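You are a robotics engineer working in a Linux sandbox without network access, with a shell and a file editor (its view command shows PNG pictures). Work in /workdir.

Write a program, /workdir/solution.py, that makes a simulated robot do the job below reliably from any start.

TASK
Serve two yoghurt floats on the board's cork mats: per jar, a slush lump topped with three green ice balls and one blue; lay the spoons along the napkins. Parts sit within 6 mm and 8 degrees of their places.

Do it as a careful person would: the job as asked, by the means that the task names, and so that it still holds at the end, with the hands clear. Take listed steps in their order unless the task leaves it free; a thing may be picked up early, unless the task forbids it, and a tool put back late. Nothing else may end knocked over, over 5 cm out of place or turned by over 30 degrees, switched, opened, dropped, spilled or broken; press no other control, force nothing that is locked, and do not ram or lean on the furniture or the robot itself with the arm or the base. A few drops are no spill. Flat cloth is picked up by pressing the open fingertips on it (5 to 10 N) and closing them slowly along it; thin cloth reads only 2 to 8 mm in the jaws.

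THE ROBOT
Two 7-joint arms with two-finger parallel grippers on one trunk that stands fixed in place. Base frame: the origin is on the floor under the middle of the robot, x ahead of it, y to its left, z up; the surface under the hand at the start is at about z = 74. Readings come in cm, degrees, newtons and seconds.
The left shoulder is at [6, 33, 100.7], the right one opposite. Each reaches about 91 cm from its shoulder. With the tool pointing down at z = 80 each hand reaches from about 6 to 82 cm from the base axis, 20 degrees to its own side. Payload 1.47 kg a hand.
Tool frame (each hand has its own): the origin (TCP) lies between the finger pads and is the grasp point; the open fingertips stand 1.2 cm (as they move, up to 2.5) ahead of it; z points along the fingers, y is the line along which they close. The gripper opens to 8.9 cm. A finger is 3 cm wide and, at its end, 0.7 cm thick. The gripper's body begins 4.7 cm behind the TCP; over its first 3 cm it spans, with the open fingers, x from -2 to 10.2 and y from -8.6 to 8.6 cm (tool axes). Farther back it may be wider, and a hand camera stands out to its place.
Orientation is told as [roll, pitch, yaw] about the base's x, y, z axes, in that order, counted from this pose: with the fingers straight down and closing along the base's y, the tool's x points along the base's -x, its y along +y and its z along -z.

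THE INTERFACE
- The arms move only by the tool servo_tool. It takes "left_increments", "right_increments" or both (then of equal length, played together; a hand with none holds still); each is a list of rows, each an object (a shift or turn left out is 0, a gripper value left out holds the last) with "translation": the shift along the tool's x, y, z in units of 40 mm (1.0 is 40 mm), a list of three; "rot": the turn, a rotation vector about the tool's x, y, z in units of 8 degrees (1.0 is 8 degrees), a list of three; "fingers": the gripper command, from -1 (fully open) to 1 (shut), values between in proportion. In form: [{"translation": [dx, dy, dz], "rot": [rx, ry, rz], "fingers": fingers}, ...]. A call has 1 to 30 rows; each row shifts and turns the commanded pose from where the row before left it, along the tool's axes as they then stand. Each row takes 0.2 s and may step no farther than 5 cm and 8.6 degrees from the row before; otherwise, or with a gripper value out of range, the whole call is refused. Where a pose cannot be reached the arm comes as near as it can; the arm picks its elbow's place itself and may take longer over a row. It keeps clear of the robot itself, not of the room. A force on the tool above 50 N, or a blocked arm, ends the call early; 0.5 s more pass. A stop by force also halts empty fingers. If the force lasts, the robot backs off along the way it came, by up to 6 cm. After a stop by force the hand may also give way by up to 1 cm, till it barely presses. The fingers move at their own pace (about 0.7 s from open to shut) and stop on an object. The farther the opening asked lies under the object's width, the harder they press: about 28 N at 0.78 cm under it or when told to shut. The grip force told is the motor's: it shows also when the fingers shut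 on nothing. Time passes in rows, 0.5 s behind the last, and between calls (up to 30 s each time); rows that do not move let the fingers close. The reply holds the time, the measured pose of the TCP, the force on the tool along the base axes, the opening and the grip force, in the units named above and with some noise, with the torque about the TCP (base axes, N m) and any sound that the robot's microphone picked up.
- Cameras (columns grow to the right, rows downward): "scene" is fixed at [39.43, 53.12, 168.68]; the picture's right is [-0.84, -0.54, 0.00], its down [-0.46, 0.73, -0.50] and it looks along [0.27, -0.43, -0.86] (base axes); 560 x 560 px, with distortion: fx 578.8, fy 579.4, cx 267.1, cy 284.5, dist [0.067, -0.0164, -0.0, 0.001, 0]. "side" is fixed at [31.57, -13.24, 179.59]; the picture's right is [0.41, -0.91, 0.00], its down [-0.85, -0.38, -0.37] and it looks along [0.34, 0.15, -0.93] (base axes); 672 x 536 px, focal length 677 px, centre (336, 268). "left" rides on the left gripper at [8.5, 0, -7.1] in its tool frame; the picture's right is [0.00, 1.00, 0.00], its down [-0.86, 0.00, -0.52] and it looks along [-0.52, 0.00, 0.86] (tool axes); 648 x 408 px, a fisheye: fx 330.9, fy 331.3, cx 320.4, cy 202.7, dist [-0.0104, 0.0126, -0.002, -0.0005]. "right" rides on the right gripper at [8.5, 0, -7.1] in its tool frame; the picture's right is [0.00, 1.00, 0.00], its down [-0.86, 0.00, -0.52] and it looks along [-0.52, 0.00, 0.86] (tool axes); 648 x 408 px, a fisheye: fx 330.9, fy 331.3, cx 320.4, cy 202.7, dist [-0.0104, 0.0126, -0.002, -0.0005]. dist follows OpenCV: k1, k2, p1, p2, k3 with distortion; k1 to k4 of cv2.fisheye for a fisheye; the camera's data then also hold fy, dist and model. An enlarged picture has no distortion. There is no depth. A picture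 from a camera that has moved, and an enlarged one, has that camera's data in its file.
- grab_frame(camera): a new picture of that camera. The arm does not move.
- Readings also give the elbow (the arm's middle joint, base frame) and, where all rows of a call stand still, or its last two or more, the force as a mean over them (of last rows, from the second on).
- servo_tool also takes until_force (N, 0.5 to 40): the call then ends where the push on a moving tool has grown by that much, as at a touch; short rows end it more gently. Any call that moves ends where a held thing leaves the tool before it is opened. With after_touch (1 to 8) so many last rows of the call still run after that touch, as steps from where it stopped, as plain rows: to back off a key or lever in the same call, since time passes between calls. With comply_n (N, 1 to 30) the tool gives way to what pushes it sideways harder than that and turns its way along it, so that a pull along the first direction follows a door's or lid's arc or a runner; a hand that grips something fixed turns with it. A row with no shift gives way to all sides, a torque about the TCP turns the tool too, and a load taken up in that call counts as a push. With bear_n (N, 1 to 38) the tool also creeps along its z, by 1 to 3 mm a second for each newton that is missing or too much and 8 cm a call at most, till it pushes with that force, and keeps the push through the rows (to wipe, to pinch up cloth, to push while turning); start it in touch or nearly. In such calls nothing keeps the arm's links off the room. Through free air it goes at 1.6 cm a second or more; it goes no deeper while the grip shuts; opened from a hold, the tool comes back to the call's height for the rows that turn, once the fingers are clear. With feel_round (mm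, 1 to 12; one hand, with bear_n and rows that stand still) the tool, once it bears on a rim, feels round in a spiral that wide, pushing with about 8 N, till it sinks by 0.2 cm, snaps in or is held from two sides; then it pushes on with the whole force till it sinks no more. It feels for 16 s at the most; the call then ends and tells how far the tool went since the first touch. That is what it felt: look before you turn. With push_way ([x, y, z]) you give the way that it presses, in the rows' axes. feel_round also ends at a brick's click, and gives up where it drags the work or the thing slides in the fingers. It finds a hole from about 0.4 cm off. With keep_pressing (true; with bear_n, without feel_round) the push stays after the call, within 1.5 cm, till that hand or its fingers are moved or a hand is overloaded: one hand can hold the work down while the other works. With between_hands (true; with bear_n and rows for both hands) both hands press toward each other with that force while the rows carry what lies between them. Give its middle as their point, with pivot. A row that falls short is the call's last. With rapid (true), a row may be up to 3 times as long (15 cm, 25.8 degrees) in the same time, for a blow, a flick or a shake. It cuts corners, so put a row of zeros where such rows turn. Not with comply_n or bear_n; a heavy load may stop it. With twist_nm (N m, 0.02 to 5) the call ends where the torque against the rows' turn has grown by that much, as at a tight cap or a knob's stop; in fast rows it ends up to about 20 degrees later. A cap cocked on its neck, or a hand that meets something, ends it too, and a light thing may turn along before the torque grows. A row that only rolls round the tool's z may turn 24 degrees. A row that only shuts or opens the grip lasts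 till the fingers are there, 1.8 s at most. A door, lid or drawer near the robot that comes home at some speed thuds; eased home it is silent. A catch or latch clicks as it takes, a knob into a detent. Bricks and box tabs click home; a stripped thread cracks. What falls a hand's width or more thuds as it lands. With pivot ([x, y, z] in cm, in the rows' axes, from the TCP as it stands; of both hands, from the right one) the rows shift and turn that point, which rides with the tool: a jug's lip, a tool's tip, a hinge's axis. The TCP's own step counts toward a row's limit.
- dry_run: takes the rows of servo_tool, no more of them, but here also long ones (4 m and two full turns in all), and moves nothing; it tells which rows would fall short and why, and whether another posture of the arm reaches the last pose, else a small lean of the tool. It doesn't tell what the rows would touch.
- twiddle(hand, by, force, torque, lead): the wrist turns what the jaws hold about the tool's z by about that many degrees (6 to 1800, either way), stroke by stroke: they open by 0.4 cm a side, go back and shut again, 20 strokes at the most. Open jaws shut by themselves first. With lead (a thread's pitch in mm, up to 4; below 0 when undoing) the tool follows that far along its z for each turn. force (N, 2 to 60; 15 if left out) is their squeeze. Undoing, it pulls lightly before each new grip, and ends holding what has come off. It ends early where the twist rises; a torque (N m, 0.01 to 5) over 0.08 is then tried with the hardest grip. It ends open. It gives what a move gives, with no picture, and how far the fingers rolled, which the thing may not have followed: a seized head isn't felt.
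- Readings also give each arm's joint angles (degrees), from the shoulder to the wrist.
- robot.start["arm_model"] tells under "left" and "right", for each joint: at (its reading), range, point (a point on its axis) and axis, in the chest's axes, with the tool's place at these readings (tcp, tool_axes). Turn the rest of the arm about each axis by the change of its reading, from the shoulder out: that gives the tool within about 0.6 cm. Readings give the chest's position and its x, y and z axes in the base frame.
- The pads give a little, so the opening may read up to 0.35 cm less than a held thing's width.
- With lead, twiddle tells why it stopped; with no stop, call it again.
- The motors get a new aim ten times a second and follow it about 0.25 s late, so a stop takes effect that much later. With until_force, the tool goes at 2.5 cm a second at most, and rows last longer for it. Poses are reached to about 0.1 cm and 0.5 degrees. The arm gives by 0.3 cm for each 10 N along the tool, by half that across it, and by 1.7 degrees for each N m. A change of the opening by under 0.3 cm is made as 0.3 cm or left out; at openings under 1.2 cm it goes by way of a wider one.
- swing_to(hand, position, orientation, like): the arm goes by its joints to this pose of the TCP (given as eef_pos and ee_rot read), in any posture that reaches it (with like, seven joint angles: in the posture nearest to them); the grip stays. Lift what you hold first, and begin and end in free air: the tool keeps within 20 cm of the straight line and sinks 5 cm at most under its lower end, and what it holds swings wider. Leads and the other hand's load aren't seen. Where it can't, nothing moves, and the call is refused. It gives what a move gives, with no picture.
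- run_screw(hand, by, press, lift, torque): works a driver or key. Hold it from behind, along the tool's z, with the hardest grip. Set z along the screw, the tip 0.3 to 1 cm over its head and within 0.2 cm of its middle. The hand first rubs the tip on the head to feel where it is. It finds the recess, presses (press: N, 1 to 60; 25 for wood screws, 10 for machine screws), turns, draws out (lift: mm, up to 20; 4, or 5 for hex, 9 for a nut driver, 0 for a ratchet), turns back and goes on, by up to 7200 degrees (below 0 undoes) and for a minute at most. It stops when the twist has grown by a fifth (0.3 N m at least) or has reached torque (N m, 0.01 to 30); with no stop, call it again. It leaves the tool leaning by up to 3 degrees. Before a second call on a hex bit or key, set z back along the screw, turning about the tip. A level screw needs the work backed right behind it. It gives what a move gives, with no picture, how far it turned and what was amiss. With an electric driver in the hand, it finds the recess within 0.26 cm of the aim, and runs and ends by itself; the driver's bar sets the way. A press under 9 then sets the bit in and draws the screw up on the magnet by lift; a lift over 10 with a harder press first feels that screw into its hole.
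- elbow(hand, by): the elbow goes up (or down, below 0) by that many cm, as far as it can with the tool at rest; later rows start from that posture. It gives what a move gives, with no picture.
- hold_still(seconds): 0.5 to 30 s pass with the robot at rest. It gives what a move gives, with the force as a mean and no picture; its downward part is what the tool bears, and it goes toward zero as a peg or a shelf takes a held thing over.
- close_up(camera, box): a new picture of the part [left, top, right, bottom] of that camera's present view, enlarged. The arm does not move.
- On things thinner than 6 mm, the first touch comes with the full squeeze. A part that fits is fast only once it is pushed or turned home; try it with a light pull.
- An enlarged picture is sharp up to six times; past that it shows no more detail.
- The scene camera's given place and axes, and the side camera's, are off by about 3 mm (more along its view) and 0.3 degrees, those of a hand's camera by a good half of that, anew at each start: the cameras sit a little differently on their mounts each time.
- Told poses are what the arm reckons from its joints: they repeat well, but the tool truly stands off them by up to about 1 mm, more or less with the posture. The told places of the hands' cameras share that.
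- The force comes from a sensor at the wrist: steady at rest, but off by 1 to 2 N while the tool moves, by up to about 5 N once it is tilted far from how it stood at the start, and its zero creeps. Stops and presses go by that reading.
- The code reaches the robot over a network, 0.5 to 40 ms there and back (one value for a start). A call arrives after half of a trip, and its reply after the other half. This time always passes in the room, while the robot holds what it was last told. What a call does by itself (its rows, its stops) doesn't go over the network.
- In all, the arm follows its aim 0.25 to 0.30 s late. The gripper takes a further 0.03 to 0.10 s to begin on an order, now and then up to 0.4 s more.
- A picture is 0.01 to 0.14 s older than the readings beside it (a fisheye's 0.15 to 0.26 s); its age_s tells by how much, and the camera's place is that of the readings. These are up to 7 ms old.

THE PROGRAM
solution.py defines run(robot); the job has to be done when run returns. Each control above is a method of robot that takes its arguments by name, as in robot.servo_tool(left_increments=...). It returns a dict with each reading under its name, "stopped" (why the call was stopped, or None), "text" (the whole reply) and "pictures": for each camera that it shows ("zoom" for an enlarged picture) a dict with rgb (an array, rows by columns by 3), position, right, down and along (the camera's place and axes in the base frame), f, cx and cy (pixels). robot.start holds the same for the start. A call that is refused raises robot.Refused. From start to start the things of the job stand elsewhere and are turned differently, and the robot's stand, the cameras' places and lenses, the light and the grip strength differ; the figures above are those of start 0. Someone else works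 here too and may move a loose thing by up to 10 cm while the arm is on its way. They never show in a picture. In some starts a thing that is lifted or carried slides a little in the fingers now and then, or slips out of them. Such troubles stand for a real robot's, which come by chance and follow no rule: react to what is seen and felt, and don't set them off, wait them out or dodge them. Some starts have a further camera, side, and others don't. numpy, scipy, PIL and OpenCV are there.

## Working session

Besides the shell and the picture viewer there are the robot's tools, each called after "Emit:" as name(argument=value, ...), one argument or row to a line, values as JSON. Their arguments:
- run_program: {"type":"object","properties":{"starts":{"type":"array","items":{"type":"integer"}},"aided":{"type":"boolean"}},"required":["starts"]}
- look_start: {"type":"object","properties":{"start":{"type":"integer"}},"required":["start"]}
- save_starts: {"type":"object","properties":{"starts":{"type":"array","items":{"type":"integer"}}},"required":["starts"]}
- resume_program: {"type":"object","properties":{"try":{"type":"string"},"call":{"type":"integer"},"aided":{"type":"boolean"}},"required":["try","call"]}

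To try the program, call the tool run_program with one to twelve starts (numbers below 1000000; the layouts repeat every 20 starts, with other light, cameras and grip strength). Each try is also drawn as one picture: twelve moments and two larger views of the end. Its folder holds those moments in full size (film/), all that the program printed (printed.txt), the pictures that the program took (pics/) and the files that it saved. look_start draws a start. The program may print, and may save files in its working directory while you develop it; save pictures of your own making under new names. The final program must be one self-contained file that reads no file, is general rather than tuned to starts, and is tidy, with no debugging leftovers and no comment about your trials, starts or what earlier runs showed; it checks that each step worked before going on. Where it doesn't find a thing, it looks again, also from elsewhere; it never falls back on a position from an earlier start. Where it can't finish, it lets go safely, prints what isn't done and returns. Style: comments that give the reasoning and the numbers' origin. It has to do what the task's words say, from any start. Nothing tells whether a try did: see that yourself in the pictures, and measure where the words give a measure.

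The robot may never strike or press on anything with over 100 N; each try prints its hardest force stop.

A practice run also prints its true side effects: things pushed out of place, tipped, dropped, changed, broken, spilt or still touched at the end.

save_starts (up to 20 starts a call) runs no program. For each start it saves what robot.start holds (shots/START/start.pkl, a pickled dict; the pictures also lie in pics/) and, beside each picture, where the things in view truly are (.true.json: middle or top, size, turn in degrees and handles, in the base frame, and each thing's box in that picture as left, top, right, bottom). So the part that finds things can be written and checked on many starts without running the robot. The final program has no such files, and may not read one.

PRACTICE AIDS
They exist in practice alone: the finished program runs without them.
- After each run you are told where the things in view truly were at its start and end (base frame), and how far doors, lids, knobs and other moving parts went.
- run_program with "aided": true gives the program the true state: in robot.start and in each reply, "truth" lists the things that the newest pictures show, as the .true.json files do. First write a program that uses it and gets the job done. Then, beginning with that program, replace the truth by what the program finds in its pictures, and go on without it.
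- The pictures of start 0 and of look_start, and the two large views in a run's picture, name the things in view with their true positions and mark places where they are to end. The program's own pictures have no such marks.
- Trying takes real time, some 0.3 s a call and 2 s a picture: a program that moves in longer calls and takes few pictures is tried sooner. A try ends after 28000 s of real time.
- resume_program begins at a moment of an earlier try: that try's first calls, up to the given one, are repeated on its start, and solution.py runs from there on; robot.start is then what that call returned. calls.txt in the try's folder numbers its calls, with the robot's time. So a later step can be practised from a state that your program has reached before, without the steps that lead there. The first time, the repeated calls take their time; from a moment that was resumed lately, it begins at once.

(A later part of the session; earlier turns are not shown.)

```bash
cd /workdir && sed -n 1,360p src/f_job.py
```

```text
# ---------------------------------------------------------------------------------------------
# The job.

# Places of the left camera (x, y, heading, tilt) that between them show the working area; the
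# right one takes their mirror images, in an order that keeps the two hands apart.
SURVEY = np.array([(44.0, 38.0, 0.0, 18.0), (69.0, 38.0, 0.0, 26.0), (70.0, 12.0, -10.0, 26.0),
                   (45.0, 12.0, -10.0, 18.0)])
SURVEY_ORDER = ((0, 0), (1, 1), (2, 1), (1, 2), (0, 3), (3, 0))
SURVEY_HEIGHT = 111.0
ABOVE = {"jar": 19.0, "spoon": 24.0}      # a camera this far above them has its fingers clear


@dataclass(eq=False)
class Slot:
    """One place of the finished dish, as an offset from the board or from a jar's slot."""
    name: str
    kind: str
    offset: tuple
    jar: "Slot" = None
    waiting: tuple = None     # a ball's offset until its jar is full
    thing: Thing = None
    tries: int = 0

    def goal(self, board, waiting=False):
        jar = self.jar and self.jar.thing
        base = board if jar is None else np.r_[jar.place[:3], board[3]]
        return Goal(np.r_[to_room(base, self.waiting if waiting else self.offset), board[3]], jar)

    def suits(self, thing, board, within):
        """Whether a thing lies that near this place, and a spoon turned by as little."""
        goal = self.goal(board).place
        turned = abs(wrap(thing.place[3] - goal[3])) * (self.kind == "spoon")
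        off = max(apart(thing.place, goal), (turned + thing.tilt) / 13.0)
        return thing.kind == self.kind and off < within


def recipe():
    """The slots in the card's order."""
    jars = [Slot(f"jar {n}", "jar", (u, 0.0, HALF["jar"] - MAT_DEPTH)) for n, u in enumerate(MATS, 1)]
    lumps = [Slot(f"lump in {jar.name}", "lump", (0.0, 0.0, LUMP_IN_JAR), jar) for jar in jars]
    on_lump = [0.0, 0.0, LUMP_IN_JAR + HALF["lump"] + HALF["green"]]
    balls = [Slot(f"{kind} ball in {jar.name}", kind, TOPPING_RADIUS * unit(angle) + on_lump, jar,
                  AT_WALL * unit(waiting) + on_lump)
             for jar in jars for kind, angle, waiting in TOPPING]
    spoons = [Slot(f"spoon {n}", "spoon", ((box[0] + box[1]) / 2, 0.1, HALF["spoon"]))
              for n, box in enumerate(NAPKINS, 1)]
    return jars + lumps + balls + spoons


@dataclass
class Load:
    """A thing in the fingers."""
    arm: Arm
    thing: Thing
    hold: Hold
    middle: np.ndarray        # its middle in the tool frame
    gap: float                # the opening with it there

    def place(self):
        pose = self.arm.aim
        return np.r_[pose[:3] + tool_axes(pose) @ self.middle, pose[3] - self.hold.heading]

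    def points(self):
        return to_room(self.place(), skin(self.thing.kind))


class Job:
    def __init__(self, robot):
        self.robot, self.link = robot, Link(robot)
        self.arms = [Arm(self.link, hand) for hand in HANDS]
        self.room, self.slots = Room(), recipe()
        self.tuning = {}          # for each arm, its camera's shift and colour cast
        self.load = None
        self.strokes = 60         # strokes left to mend with; a lump or a ball takes up to three

    def note(self, *what):
        pass

    # Looking.

    def photo(self, arm):
        arm.settle()
        picture = self.robot.grab_frame(camera=arm.hand)["pictures"][arm.hand]
        return View(picture, arm.aim, arm.gap)

    def look(self, arm):
        return self.photo(arm).calibrate(*self.tuning[arm])

    def sweep(self):
        """Views of the whole table; the first sweep also calibrates the cameras."""
        photos = {arm: {} for arm in self.arms}
        for arm in self.arms:
            if arm.askew():
                self.park(arm)
        # When looking again has not helped, the cameras go to other places and face other ways.
        stations = SURVEY + bool(self.room.blur) * self.room.chance.uniform(
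            (-8.0, 0.0, -15.0, 0.0), (0.0, 6.0, 15.0, 0.0), SURVEY.shape)
        for pair in SURVEY_ORDER:
            ways = {}
            for arm, k in zip(self.arms, pair):
                x, y, heading, tilt = stations[k]
                side = SIDE[arm.hand]
                pose = pose_with([x, side * y, SURVEY_HEIGHT], CAMERA, side * heading, tilt)
                ways[arm] = arm.steps([pose], 4.0)
            if self.link.play(ways):
                raise Trouble("an arm was stopped while looking the table over")
            for arm, k in zip(self.arms, pair):
                if k not in photos[arm]:
                    photos[arm][k] = self.photo(arm)
        views = []
        for arm in self.arms:
            own = list(photos[arm].values())
            if arm not in self.tuning:
                shift = fit(own, finger_outline, [0.0] * 3, [0.5] * 3, [0.3] * 3).place
                self.tuning[arm] = shift, table_cast(own)
            views += [view.calibrate(*self.tuning[arm]) for view in own]
        return views

    def hide_jars(self, view):
        for thing in self.room.things:
            if thing.kind == "jar" and thing.served:
                view.hide(to_room(thing.place, skin("jar")))

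    def survey(self):
        """Note anew where everything lies that is not served yet."""
        room, views = self.room, self.sweep()
        bare, room.area = bare_table(views)
        room.card = find_card(views, room.area)
        if room.card is not None:
            room.area &= over_box(room.card, (0.0, 99.0, -CARD_HALF, CARD_HALF), level(TABLE)) > 1.0
        for view in views:
            hide_card(view, room.card)
            self.hide_jars(view)
        yaws = np.arange(0.0, 360.0, 6.0) if room.board is None else (
            room.board[3] + np.arange(-48.0, 49.0, 6.0))
        board = find_board(views, room.area, yaws)
        if board is None:
            raise Trouble("the board is not in view")
        room.board = board
        known = {kind: [thing.place for thing in room.loose(kind)] for kind in KINDS}
        room.things = [thing for thing in room.things if thing.served]
        for kind in KINDS:
            count = sum(slot.kind == kind for slot in self.missing())
            if count:
                places = [place for place in find(views, kind, room.area, known=known[kind])
                          if all(apart(place, thing.place) > 1.5 for thing in room.things if thing.served)]
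                room.things += [Thing(kind, place) for place in places[:count]]
        # At first the spoons lie on their rest and tell its yaw.
        alike = [spoon.place for spoon in room.loose("spoon")] if room.rest is None else [room.rest]
        if alike:
            off_board = room.area & (over_box(board, BOARD, level(TABLE)) > 3.0)
            rest = find_rest(views, off_board, alike[0][3])
            room.rest = room.rest if rest is None else rest
        room.map_clutter(bare)
        for thing in room.things:
            if not thing.served:
                thing.place = room.resting(thing.kind, thing.place)
                for slot in self.missing():
                    if slot.jar is None and slot.suits(thing, board, 0.7):
                        slot.thing, thing.served = thing, True

    def overlook(self, arm, point, height, heading=None):
        """A view straight down on a point, from at least that far above it."""
        heading = arm.aim[3] if heading is None else heading
        options = np.array(list(itertools.product(np.arange(-180.0, 181.0, 15.0),
                                                  (16.0, 24.0, 32.0, 40.0), (0.0, 2.0, 4.0))))
        poses = np.array([pose_with(point + [0.0, 0.0, height + higher], CAMERA, heading + turn, tilt)
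                          for turn, tilt, higher in options])
        gap = None if self.load else OPEN
        scores = rate(self.room, arm, poses, *self.bulk(arm, gap))
        scores -= np.abs(options - [0.0, 16.0, 0.0]) @ [0.02, 0.02, 0.1]
        if not np.isfinite(scores.max()):
            raise Trouble("no view from above can be reached")
        self.travel(arm, poses[scores.argmax()], gap)
        return self.look(arm)

    def look_past_jars(self, arm, thing):
        """A view of a thing, or None if too much of it is seen through a served jar."""
        view, points = self.look(arm), to_room(thing.place, skin(thing.kind))[None]
        shown = view.sample("light", points)[1].sum()
        self.hide_jars(view)
        return view if view.sample("light", points)[1].sum() > 0.7 * shown else None

    def check_load(self, stopped=None):
        """Make sure that the load is still held as it was taken."""
        load = self.load
        kind, gap = load.thing.kind, load.arm.gap
        low, high = JAWS[kind].holding
        if "left the tool" in (stopped or "") or not low < gap < high:
            self.load = None
            raise Trouble(f"the {kind} is not in the fingers")
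        slide = 4.0 * (load.gap - gap)        # a jar narrows by 0.25 cm for each cm of its height
        if kind == "jar" and slide > 1.0:
            load.middle -= slide * UP @ tool_axes(load.arm.aim)
            load.gap = gap
            raise Trouble("the jar slid down in the fingers")

    def carries_jar(self):
        return self.load is not None and self.load.thing.kind == "jar"

    # Moving.

    def bulk(self, arm, gap=None):
        """The hand with its load as tool-frame points, and the things that are part of it."""
        cloud = np.vstack(gripper(arm.gap if gap is None else gap))
        if self.load is None:
            return cloud, ()
        held = (self.load.points() - arm.aim[:3]) @ tool_axes(arm.aim)
        return np.vstack([cloud, held]), (self.load.thing,)

    def go(self, arm, *way, step=4.0, gap=None):
        """Move through free air, and make sure of having arrived with the load."""
        poses = arm.steps(way, step)
        # A jar that slips is caught again by its neck, and that ends no call.  It goes in legs of
        # two rows, so that it is not dragged far before the opening shows it.
        leg = 2 if self.carries_jar() else len(poses)
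        for first in range(0, len(poses), leg):
            stopped = arm.play(poses[first:first + leg], gap)
            if self.load:
                self.check_load(stopped)
            if stopped:
                break
        if stopped or np.linalg.norm(arm.measured()[:3] - way[-1][:3]) > 1.5:
            raise Trouble(f"the {arm.hand} arm did not arrive: {stopped}")

    def go_round(self, arm, pose, gap=None):
        """Go to a pose by a way that keeps clear of everything."""
        # Tilted further at mid range, the tool lines up with the forearm and the wrist flips.
        upright = apart(arm.aim, pose) > 12.0 and not self.carries_jar()
        tilts = (24.0, 90.0) if upright else (90.0,)
        heights, step = (TRAVEL, TRAVEL + 5.0), 4.0
        if self.load:
            # Low and slowly: what slips out from under 4 cm stays upright, and a ball that is
            # lost at 10 cm/s rolls less than 5 cm.  A jar needs room to slide unnoticed.
            hanging = arm.aim[2] - self.load.points()[:, 2].min() + 0.7 * self.carries_jar()
            heights, step = hanging + BOARD_TOP + np.array([0.9, 2.3, 4.3, 10.3, 14.0]), 2.0
        cloud, skip = self.bulk(arm, gap)
        first, *way = route(self.room, arm, pose, cloud, heights, tilts, skip)
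        if first[2] > arm.aim[2] + 0.1:
            self.go(arm, first, step=step / 2)
        self.go(arm, *way, step=step, gap=gap)

    def travel(self, arm, pose, gap=None):
        """The same, with a second try in the arm's best posture.  A swing would spill a jar."""
        try:
            self.go_round(arm, pose, gap)
        except OutOfReach:
            if self.carries_jar():
                raise
            arm.rise(arm.home[2])
            arm.swing_home()
            self.go_round(arm, pose, gap)

    def park(self, arm):
        """Stand aside, high and on the arm's own side."""
        if np.abs(arm.aim - arm.home).max() > 2.0:
            self.travel(arm, arm.home, OPEN)
        if arm.askew():
            arm.swing_home()

    def make_ready(self, arm):
        """Leave the table to this arm, in a posture from which it reaches all of its range."""
        for other in self.arms:
            if other is not arm or arm.askew():
                self.park(other)

    def nearest_arm(self, place):
        return min(self.arms, key=lambda arm: apart(arm.shoulder, place))

    # Taking and putting.

    def take(self, plan):
        arm, thing, kind = plan.arm, plan.thing, plan.thing.kind
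        jaws = JAWS[kind]

        def grasp():
            return pose_for(arm, kind, plan.hold, Goal(thing.place))

        def sighted(views):
            found = refit(views, kind, thing.place)
            if found is None:
                raise Trouble(f"the {kind} is not where it was")
            return self.room.resting(kind, found.place)

        far = None
        # Only from about straight above does a rim show evenly all round, and a height not matter.
        if kind != "jar" and plan.hold.tilt >= 0.0:
            self.travel(arm, raised(grasp()), OPEN)
            far = self.look_past_jars(arm, thing)
        far = far or self.overlook(arm, thing.place[:3], ABOVE["jar"], grasp()[3])
        thing.place = sighted([far])
        # A second look, with the fingertips just above it, is as late as a look can be.
        above = {"jar": 7.0, "spoon": 5.0}.get(kind, 3.5)
        self.travel(arm, shifted(grasp(), [0.0, 0.0, above]), max(jaws.wide, 5.0))
        near = self.look_past_jars(arm, thing)
        if near:
            place = sighted([near])
            if apart(place, thing.place) > 0.5:
                thing.place = place
            elif kind != "jar":
                thing.place = sighted([far, near])
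        pose = grasp()
        self.go(arm, shifted(pose, [0.0, 0.0, above - 0.7]), gap=jaws.wide)
        # What a spoon lies on that is neither in its forks nor on the board is only guessed, so
        # the fingers feel for it.
        doubt = 0.9 * (kind == "spoon" and thing.place[2] < SADDLE + HALF[kind] - 0.1)
        if arm.feel(shifted(pose, -doubt * UP), 4.0, 0.3):
            if arm.aim[2] > pose[2] + 0.45 + doubt:
                raise Trouble(f"the fingers met something on the way down to the {kind}")
            arm.move(shifted(arm.aim, 0.25 * UP))
        thing.place[2] += bool(doubt) * (arm.aim[2] - pose[2])
        arm.grip(jaws.asked)
        arm.settle()
        middle = (thing.place[:3] - arm.aim[:3]) @ tool_axes(arm.aim)
        middle[1] = 0.0           # the jaws centre it
        self.load = Load(arm, thing, plan.hold, middle, arm.gap)
        self.check_load()

    def put_pose(self, goal):
        """The best pose for the load at the goal."""
        load = self.load
        kind, family = load.thing.kind, load.hold.family
        choices = [hold for hold in holds(kind) if hold.family == family]
        best = ranked(self.room, load.arm, load.thing, goal, choices, load.middle)
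        if not best:
            raise Trouble(f"the {kind} can't be brought to its place")
        return pose_for(load.arm, kind, best[family][1], goal, load.middle)

    def release(self):
        arm, thing = self.load.arm, self.load.thing
        thing.place, self.load = self.load.place(), None
        arm.grip(JAWS[thing.kind].loose)
        self.go(arm, shifted(arm.aim, [0.0, 0.0, 6.5 if thing.kind == "jar" else 3.0]), step=1.5)

    def set_down(self, pose):
        """Lower the load till it stands, and let it go."""
        arm, kind = self.load.arm, self.load.thing.kind
        near = shifted(pose, [0.0, 0.0, 0.9])
        met = arm.feel(near, 4.0, 0.4)
        if not met:
            arm.trim(near)
            met = arm.feel(shifted(pose, [0.0, 0.0, -0.6]), 2.0, 0.1)
        self.note("down", met, arm.aim - pose)
        if met and arm.aim[2] > pose[2] + 1.5:
            raise Trouble(f"the {kind} met something on the way down")
        self.release()

    def put_on_table(self, goal):
        pose = self.put_pose(goal)
        self.travel(self.load.arm, shifted(pose, [0.0, 0.0, 2.0]))
        self.set_down(pose)

    def put_on_board(self, slot):
        arm = self.load.arm
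        pose = self.put_pose(slot.goal(self.room.board))
        self.travel(arm, shifted(pose, [0.0, 0.0, 2.0]))
        view = self.look(arm)
        view.hide(self.load.points())
```

```bash
cd /workdir && sed -n 361,700p src/f_job.py; cat dev/strip.py dev/ed.py
```

```text
        self.sight_board(view)
        self.set_down(pose)

    def put_in_jar(self, slot):
        load, room, jar = self.load, self.room, slot.jar.thing
        arm = load.arm
        view = self.overlook(arm, jar.place[:3], ABOVE["jar"], self.put_pose(slot.goal(room.board))[3])
        slide = slide_of(view, slot.kind, load.middle)
        self.note("inhand", load.middle, slide, slide_of.last.agree)
        if slide is None and slot.kind in BALLS:      # round a ball the jaws read as when empty
            raise Trouble(f"the {slot.kind} does not show between the fingers")
        if slide and abs(slide) > 0.3:                # less than that is the measure's scatter
            load.middle[2] += slide
        view.hide(load.points())
        self.sight_jar(view, jar)
        goal = slot.goal(room.board)
        if slot.kind in BALLS:
            goal = drop_point(goal, self.balls_in(slot.jar))
        pose = self.put_pose(goal)
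        above = shifted(pose, [0.0, 0.0, 2.5 if slot.kind == "lump" else 0.8])
        self.go(arm, raised(above, min(arm.aim[2], TRAVEL)), above, step=2.0)
        if arm.feel(pose, 3.0, 0.2):
            self.note("touch", arm.aim - pose)
            pose[2] = arm.aim[2] + 0.1
        arm.trim(pose)
        self.note("aim", load.place()[:3] - jar.place[:3], goal.place[:2] - jar.place[:2], [round(apart(o.thing.place, load.place()), 2) for o in self.within(slot.jar)[1:] if o.thing])
        self.release()

    def roll_over(self, spoon):
        """Give a spoon that lies wrong side up a quarter turn, or first bring it to where that can
        be done.  It slides rather than rolls under a finger, so it goes from hand to hand."""
        room, (giver, taker) = self.room, self.arms
        passing = plan_pass(room, self.arms, spoon, spoon.place, 0.0)
        if passing is None:
            spots = (spot for spot in free_spots(room, spoon)
                     if plan_pass(room, self.arms, spoon, spot.place, 2.0))
            plans = [plan_move(room, self.arms, [spoon], spot) for spot in itertools.islice(spots, 4)]
            plan = max(filter(None, plans), key=lambda plan: plan.score, default=None)
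            if plan is None:
                raise Trouble("there is no room to turn a spoon over")
            self.make_ready(plan.arm)
            self.take(plan)
            self.put_on_table(plan.goal)
            return
        (first_hold, giving), (hold, taking) = passing
        place = spoon.place
        self.make_ready(giver)
        self.take(Plan(0.0, giver, spoon, first_hold, None))
        self.go(giver, shifted(giver.aim, 2.5 * UP), giving, step=1.0)
        self.load = None          # from this height, it may be let go if anything goes wrong
        self.travel(taker, drawn_back(taking, 10.0), JAWS["green"].wide)
        if taker.feel(taking, 4.0, 0.4):
            raise Trouble("the fingers met something on the way to the spoon")
        taker.grip(JAWS["spoon"].asked)
        giver.grip(JAWS["spoon"].wide)
        self.go(giver, drawn_back(giver.aim, 10.0), step=1.5)
        self.park(giver)
        self.load = Load(taker, spoon, hold, hold.middle, taker.gap)
        self.check_load()
        pose = pose_for(taker, "spoon", hold, Goal(place))
        self.go(taker, shifted(pose, 2.5 * UP), step=1.0)
        self.set_down(pose)
        self.look_at_put(taker, spoon, place)     # from its edge it mostly falls right side up

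    # Checking and mending.

    def within(self, jar_slot):
        """The slots of a jar, the lump's first."""
        return [slot for slot in self.slots if slot.jar is jar_slot]

    def balls_in(self, jar_slot):
        return [slot.thing for slot in self.within(jar_slot)[1:] if slot.thing]

    def sight_board(self, view):
        """The board's place as a near view shows it, which is twice as exact as the survey's."""
        self.hide_jars(view)
        board = fit_board([view], self.room.board, 0.6)
        self.note("board", board.place - self.room.board, board.agree, board.cover)
        if board.cover < 0.2:     # a jar in the hand can hide nearly all of it
            return self.room.board
        if board.agree < 0.5 or apart(board.place, self.room.board) > 0.9:
            raise Trouble("the board is not where it was")
        return board.place

    def sight_jar(self, view, jar):
        rim = fit([view], outline_of("jar"), jar.place, (1.0, 1.0, 0.0, 0.0), (2.0, 2.0, 0.02, 0.04))
        self.note("rim", (rim.place - jar.place)[:2], rim.agree, rim.cover)
        if rim.agree < 0.65:      # a rim reads 0.8 or more, a wrong fit under 0.6
            raise Trouble("a jar is not where it was")
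        jar.place[:2] = rim.place[:2]

    def look_at_put(self, arm, thing, place):
        """See how a jar or spoon lies that was put at a place; returns the view."""
        view = self.overlook(arm, place[:3], ABOVE[thing.kind])
        seen = sight_put(view, thing.kind, place)
        if seen is None:
            self.disown(thing)
            raise Trouble(f"the {thing.kind} is not where it was put")
        thing.place, thing.tilt = self.room.resting(thing.kind, seen.place), seen.tilt
        return view

    def disown(self, thing):
        """Count a jar or spoon as loose again."""
        thing.served = False
        for slot in self.slots:
            if slot.thing is thing:
                slot.thing = None

    def check_on_board(self, arm, slot, within):
        """Look at a served jar or spoon.  If it is not that near its place, it is loose again."""
        room, thing = self.room, slot.thing
        view = self.look_at_put(arm, thing, slot.goal(room.board).place)
        room.board = self.sight_board(view)       # in one picture, the camera's errors cancel
        self.note("check", slot.name, thing.place - slot.goal(room.board).place, thing.tilt)
        if not slot.suits(thing, room.board, within):
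            self.disown(thing)

    def look_into(self, arm, jar_slot, heading):
        """The balls in a jar, by kind; while there are none, its lump."""
        jar = jar_slot.thing
        view = self.overlook(arm, jar.place[:3], ABOVE["jar"], heading)
        self.sight_jar(view, jar)
        mouth = np.hypot(MAP_X - jar.place[0], MAP_Y - jar.place[1]) < MOUTH - 0.5
        floor = jar.place[2] + LUMP_IN_JAR + HALF["lump"]
        seen = {kind: [Thing(kind, np.r_[place[:2], floor + HALF[kind], 0.0], True)
                       for place in find([view], kind, mouth, floor)] for kind in BALLS}
        if not any(seen.values()):
            seen["lump"] = find_sunk_lump(view, jar.place)
        return seen

    def take_stock(self, arm, jar_slot):
        """See what lies in a jar, and match it to the jar's slots."""
        room, jar, within = self.room, jar_slot.thing, self.within(jar_slot)
        known = [slot.kind for slot in within if slot.thing]
        for turn in (0.0, 90.0):      # if something seems to be gone, another side may show it
            seen = self.look_into(arm, jar_slot, arm.aim[3] + turn * np.sign(arm.bearing(jar.place) - arm.aim[3]))
            if all(len(things) >= known.count(kind) for kind, things in seen.items()):
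                break
        # Balls can't pass one another, so they are matched in their order from the blue one on.
        blue_goal = within[-1].goal(room.board).place
        blue = seen["blue"][0].place if seen["blue"] else blue_goal

        def after(first, place):
            return (direction(jar.place, place) - direction(jar.place, first)) % 360.0

        for kind, things in seen.items():
            slots = [slot for slot in within if slot.kind == kind]
            misfit = [[(after(blue, thing.place) - after(blue_goal, slot.goal(room.board).place)) ** 2
                       for thing in things] for slot in slots]
            for slot in slots:
                slot.thing = None
            for i, j in zip(*optimize.linear_sum_assignment(misfit)):
                slots[i].thing = things[j]
        self.note("stock", *[(slot.thing.place - jar.place)[:2] for slot in within if slot.thing], "off", *[round(apart(slot.thing.place, slot.goal(room.board).place), 2) for slot in within if slot.thing], [(slot.thing.place[3], slot.thing.tilt) for slot in within[:1] if slot.thing and slot.thing.tilt])

    def stroke(self, arm, kind, first, last):
        """Rest the shut fingertips lightly on what lies under the first pose, and draw them on.
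        Returns whether they found it there."""
        self.travel(arm, raised(first), 0.0)
        self.go(arm, shifted(first, [0.0, 0.0, 4.0 if kind == "lump" else 2.5]), step=2.0)
        near = shifted(first, [0.0, 0.0, 0.5])
        met = arm.feel(near, 2.5, 0.2)
        if not met:
            arm.trim(near)
            met = arm.feel(shifted(first, [0.0, 0.0, -0.6]), 1.5, 0.07)
        self.note("stroke", met, first[3:], (last - first)[:3], arm.aim[2] - first[2])
        if met:
            # The stop leaves the fingers barely touching; each 0.1 cm deeper adds some 1.5 N.
            arm.move(shifted(arm.aim, [0.0, 0.0, -0.15 if kind == "lump" else -0.07]))
            arm.feel(arm.aim + last - first, 5.0, 0.1)
        arm.rise(TRAVEL)
        return met

    def topple(self, arm, jar_slot):
        """Push a lump that does not lie flat over onto its underside; returns whether that could
        be tried.  Upside down it could not be mended, so three looks vote on the side."""
        jar, slot = jar_slot.thing, self.within(jar_slot)[0]
        sightings, lump = [slot.thing], slot.thing
        if lump.tilt > 60.0:
            for turn in (-45.0, 45.0):
                sightings += self.look_into(arm, jar_slot, arm.bearing(jar.place) + turn).get("lump", [])
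        mean = unit(np.array([seen.place[3] for seen in sightings])).sum(0)
        lump.place[3] += 180.0 * (unit(lump.place[3]) @ mean < 0.0)
        plan = plan_pry(self.room, arm, jar, lump)
        self.note("topple", [(round(seen.place[3]), seen.tilt) for seen in sightings], plan and (plan[0][0][3:], plan[1]))
        if plan is None:
            return False
        (first, *path), shift = plan
        self.travel(arm, raised(first), OPEN)
        self.go(arm, shifted(first, 2.5 * UP), step=2.0)
        arm.trim(shifted(first, 2.5 * UP))
        if arm.feel(first, 1.5, 0.08):        # from its crest it can be slid, but not toppled
            self.note("stroke on crest", arm.aim[2] - first[2])
            arm.move(shifted(arm.aim, -0.12 * UP))
            arm.feel(shifted(arm.aim, shift), 4.0, 0.1)
        else:
            for pose in path:
                if arm.feel(pose, 3.0, 0.1):
                    self.note("stroke stopped", arm.aim - first)
                    break
            arm.move(first, step=0.15)        # if it has stuck, it must not rock back with a swing
        arm.rise(TRAVEL)
        return True

    def next_stroke(self, arm, jar_slot):
        """The stroke that does a jar most good, or None.  Till the last ball is in, the others
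        belong against the glass, to leave room for those that are still to fall."""
        (lump, *tops), balls = self.within(jar_slot), self.balls_in(jar_slot)
        waiting = 0 < len(balls) < len(tops)
        targets = {slot.thing: slot.goal(self.room.board, waiting).place
                   for slot in (tops if balls else [lump]) if slot.thing}
        close = 0.2 if waiting else 0.3 if balls else 0.25
        if any(apart(thing.place, target) > close for thing, target in targets.items()):
            for thing, by in useful_shifts(jar_slot.thing, targets):
                poses = plan_stroke(arm, jar_slot.thing, thing, set(balls) - {thing}, by)
                if poses is not None:
                    return thing.kind, *poses
            self.note("stuck")
        return None

    def tend(self, arm, jar_slot):
        """Look into a jar and shift what lies amiss, stroke by stroke."""
        if apart(arm.shoulder, jar_slot.thing.place) > 73.0:      # it would have to lean much
            arm = self.nearest_arm(jar_slot.thing.place)
        self.make_ready(arm)
        self.take_stock(arm, jar_slot)
        lump, misses = self.within(jar_slot)[0], 0
        for _ in range(min(self.strokes, 20)):
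            if lump.thing and lump.thing.tilt:
                arm = self.nearest_arm(jar_slot.thing.place)
                self.make_ready(arm)
                misses += not self.topple(arm, jar_slot)
            elif stroke := self.next_stroke(arm, jar_slot):
                misses += not self.stroke(arm, *stroke)
            else:
                break
            self.strokes -= 1
            self.take_stock(arm, jar_slot)
            if misses > 2:
                break

    def review(self):
        """Look at all that is served: it may have been moved, or something has fallen in."""
        for slot in self.slots:
            if slot.thing and slot.jar is None:
                arm = self.nearest_arm(slot.thing.place)
                self.make_ready(arm)
                self.check_on_board(arm, slot, 0.5)
                if slot.kind == "jar" and slot.thing:
                    self.tend(arm, slot)

    # The steps.

    def serve(self, slot):
        """One attempt at a slot, or at the first leg of it."""
        room = self.room
        things, goal = room.loose(slot.kind), slot.goal(room.board)
        if not things:
            raise Trouble(f"no {slot.kind} is in view")
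        if slot.jar and any(other.thing and other.thing.tilt for other in self.within(slot.jar)):
            raise Trouble(f"the lump in {slot.jar.name} does not lie flat")
        for thing in things:
            if thing.tilt:
                return self.roll_over(thing)
        in_the_way = [thing for thing in things if apart(thing.place, goal.place) < 4.0]
        plan = plan_move(room, self.arms, in_the_way or things, goal)
        if plan is None:
            raise Trouble(f"no {slot.kind} can be reached")
        self.note("plan", slot.name, plan.arm.hand, plan.thing.place, plan.hold.family, plan.hold.heading, plan.hold.tilt, plan.score)
        self.make_ready(plan.arm)
        if plan.goal is goal and slot.jar is None:        # the hand's own errors then cancel
            room.board = self.sight_board(self.overlook(plan.arm, goal.place[:3], ABOVE[slot.kind]))
        self.take(plan)
        if plan.goal is not goal:
            self.put_on_table(plan.goal)
        elif slot.jar is None:
            self.put_on_board(slot)
            slot.thing, plan.thing.served = plan.thing, True
            slot.tries += 1       # 0.6 is allowed, and the pictures are good to about 0.1
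            self.check_on_board(plan.arm, slot, 0.35 if slot.tries < 3 else 0.5)
        else:
            self.put_in_jar(slot)
            slot.thing = plan.thing
            room.things.remove(plan.thing)
            lacking = len(self.missing())
            self.tend(plan.arm, slot.jar)
            if len(self.missing()) > lacking:
                raise Trouble(f"the {slot.kind} did not land in the jar")

    def clear_hands(self):
        """Put a load back where it came from, or else straight down, and raise the open hands."""
        for _ in range(2):
            with contextlib.suppress(Trouble):
                if self.load:
                    self.put_on_table(Goal(self.load.thing.place))
        if self.load:
            arm = self.load.arm
            arm.feel(shifted(arm.aim, [0.0, 0.0, TABLE - arm.aim[2]]), 3.0, 0.3)
            self.release()
        for arm in self.arms:
            arm.sync()
            if 0.3 < arm.gap and arm.aim[2] < TRAVEL - 1.0:
                arm.grip(min(arm.gap + 1.0, OPEN))
            arm.rise(TRAVEL + 5.0)
            arm.grip(OPEN)

    def missing(self):
        return [slot for slot in self.slots if slot.thing is None]

    def run(self):
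        attempts, failures = 48, 0        # 14 things, some of them handled twice
        for _ in range(16):
            try:
                self.clear_hands()
                self.survey()
                self.review()
                while self.missing() and attempts:
                    attempts -= 1
                    self.serve(self.missing()[0])
                    self.room.blur = failures = 0
                self.review()
                if not (self.missing() and attempts):
                    break
            except (Trouble, self.robot.Refused) as trouble:
                print(f"Looking again: {trouble}.")
                self.room.blur = min(0.4 * failures, 1.0)
                failures += 1
        with contextlib.suppress(Trouble, self.robot.Refused):
            self.clear_hands()
            for arm in self.arms:
                self.park(arm)
        names = [slot.name for slot in self.slots
                 if not (slot.thing and slot.suits(slot.thing, self.room.board, 0.55))]
        print("Not done: " + ", ".join(names) if names else "Both floats are served.")


def run(robot):
    Job(robot).run()
import re,sys
s=open('/workdir/dev/lib.py').read()
s=s.replace("    def note(self, *what):\n        pass\n\n","")
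s=''.join(l for l in s.splitlines(True) if not re.match(r"\s*(self\.note\(|\w+\.last = )",l))
open('/workdir/solution.py','w').write(s)
def sub(f,a,b,n=1):
    s=open(f).read();assert s.count(a)>=1,(f,a);open(f,'w').write(s.replace(a,b) if n==0 else s.replace(a,b,n))
def span(f,a,b,new):
    s=open(f).read();i=s.index(a);j=s.index(b,i);open(f,'w').write(s[:i]+new+s[j:])
A,B,C,D,E_,F=['/workdir/src/'+n+'.py' for n in ('a_head','b_arm','c_view','d_find','e_plan','f_job')]
W='/workdir/dev/wrap.py'
```

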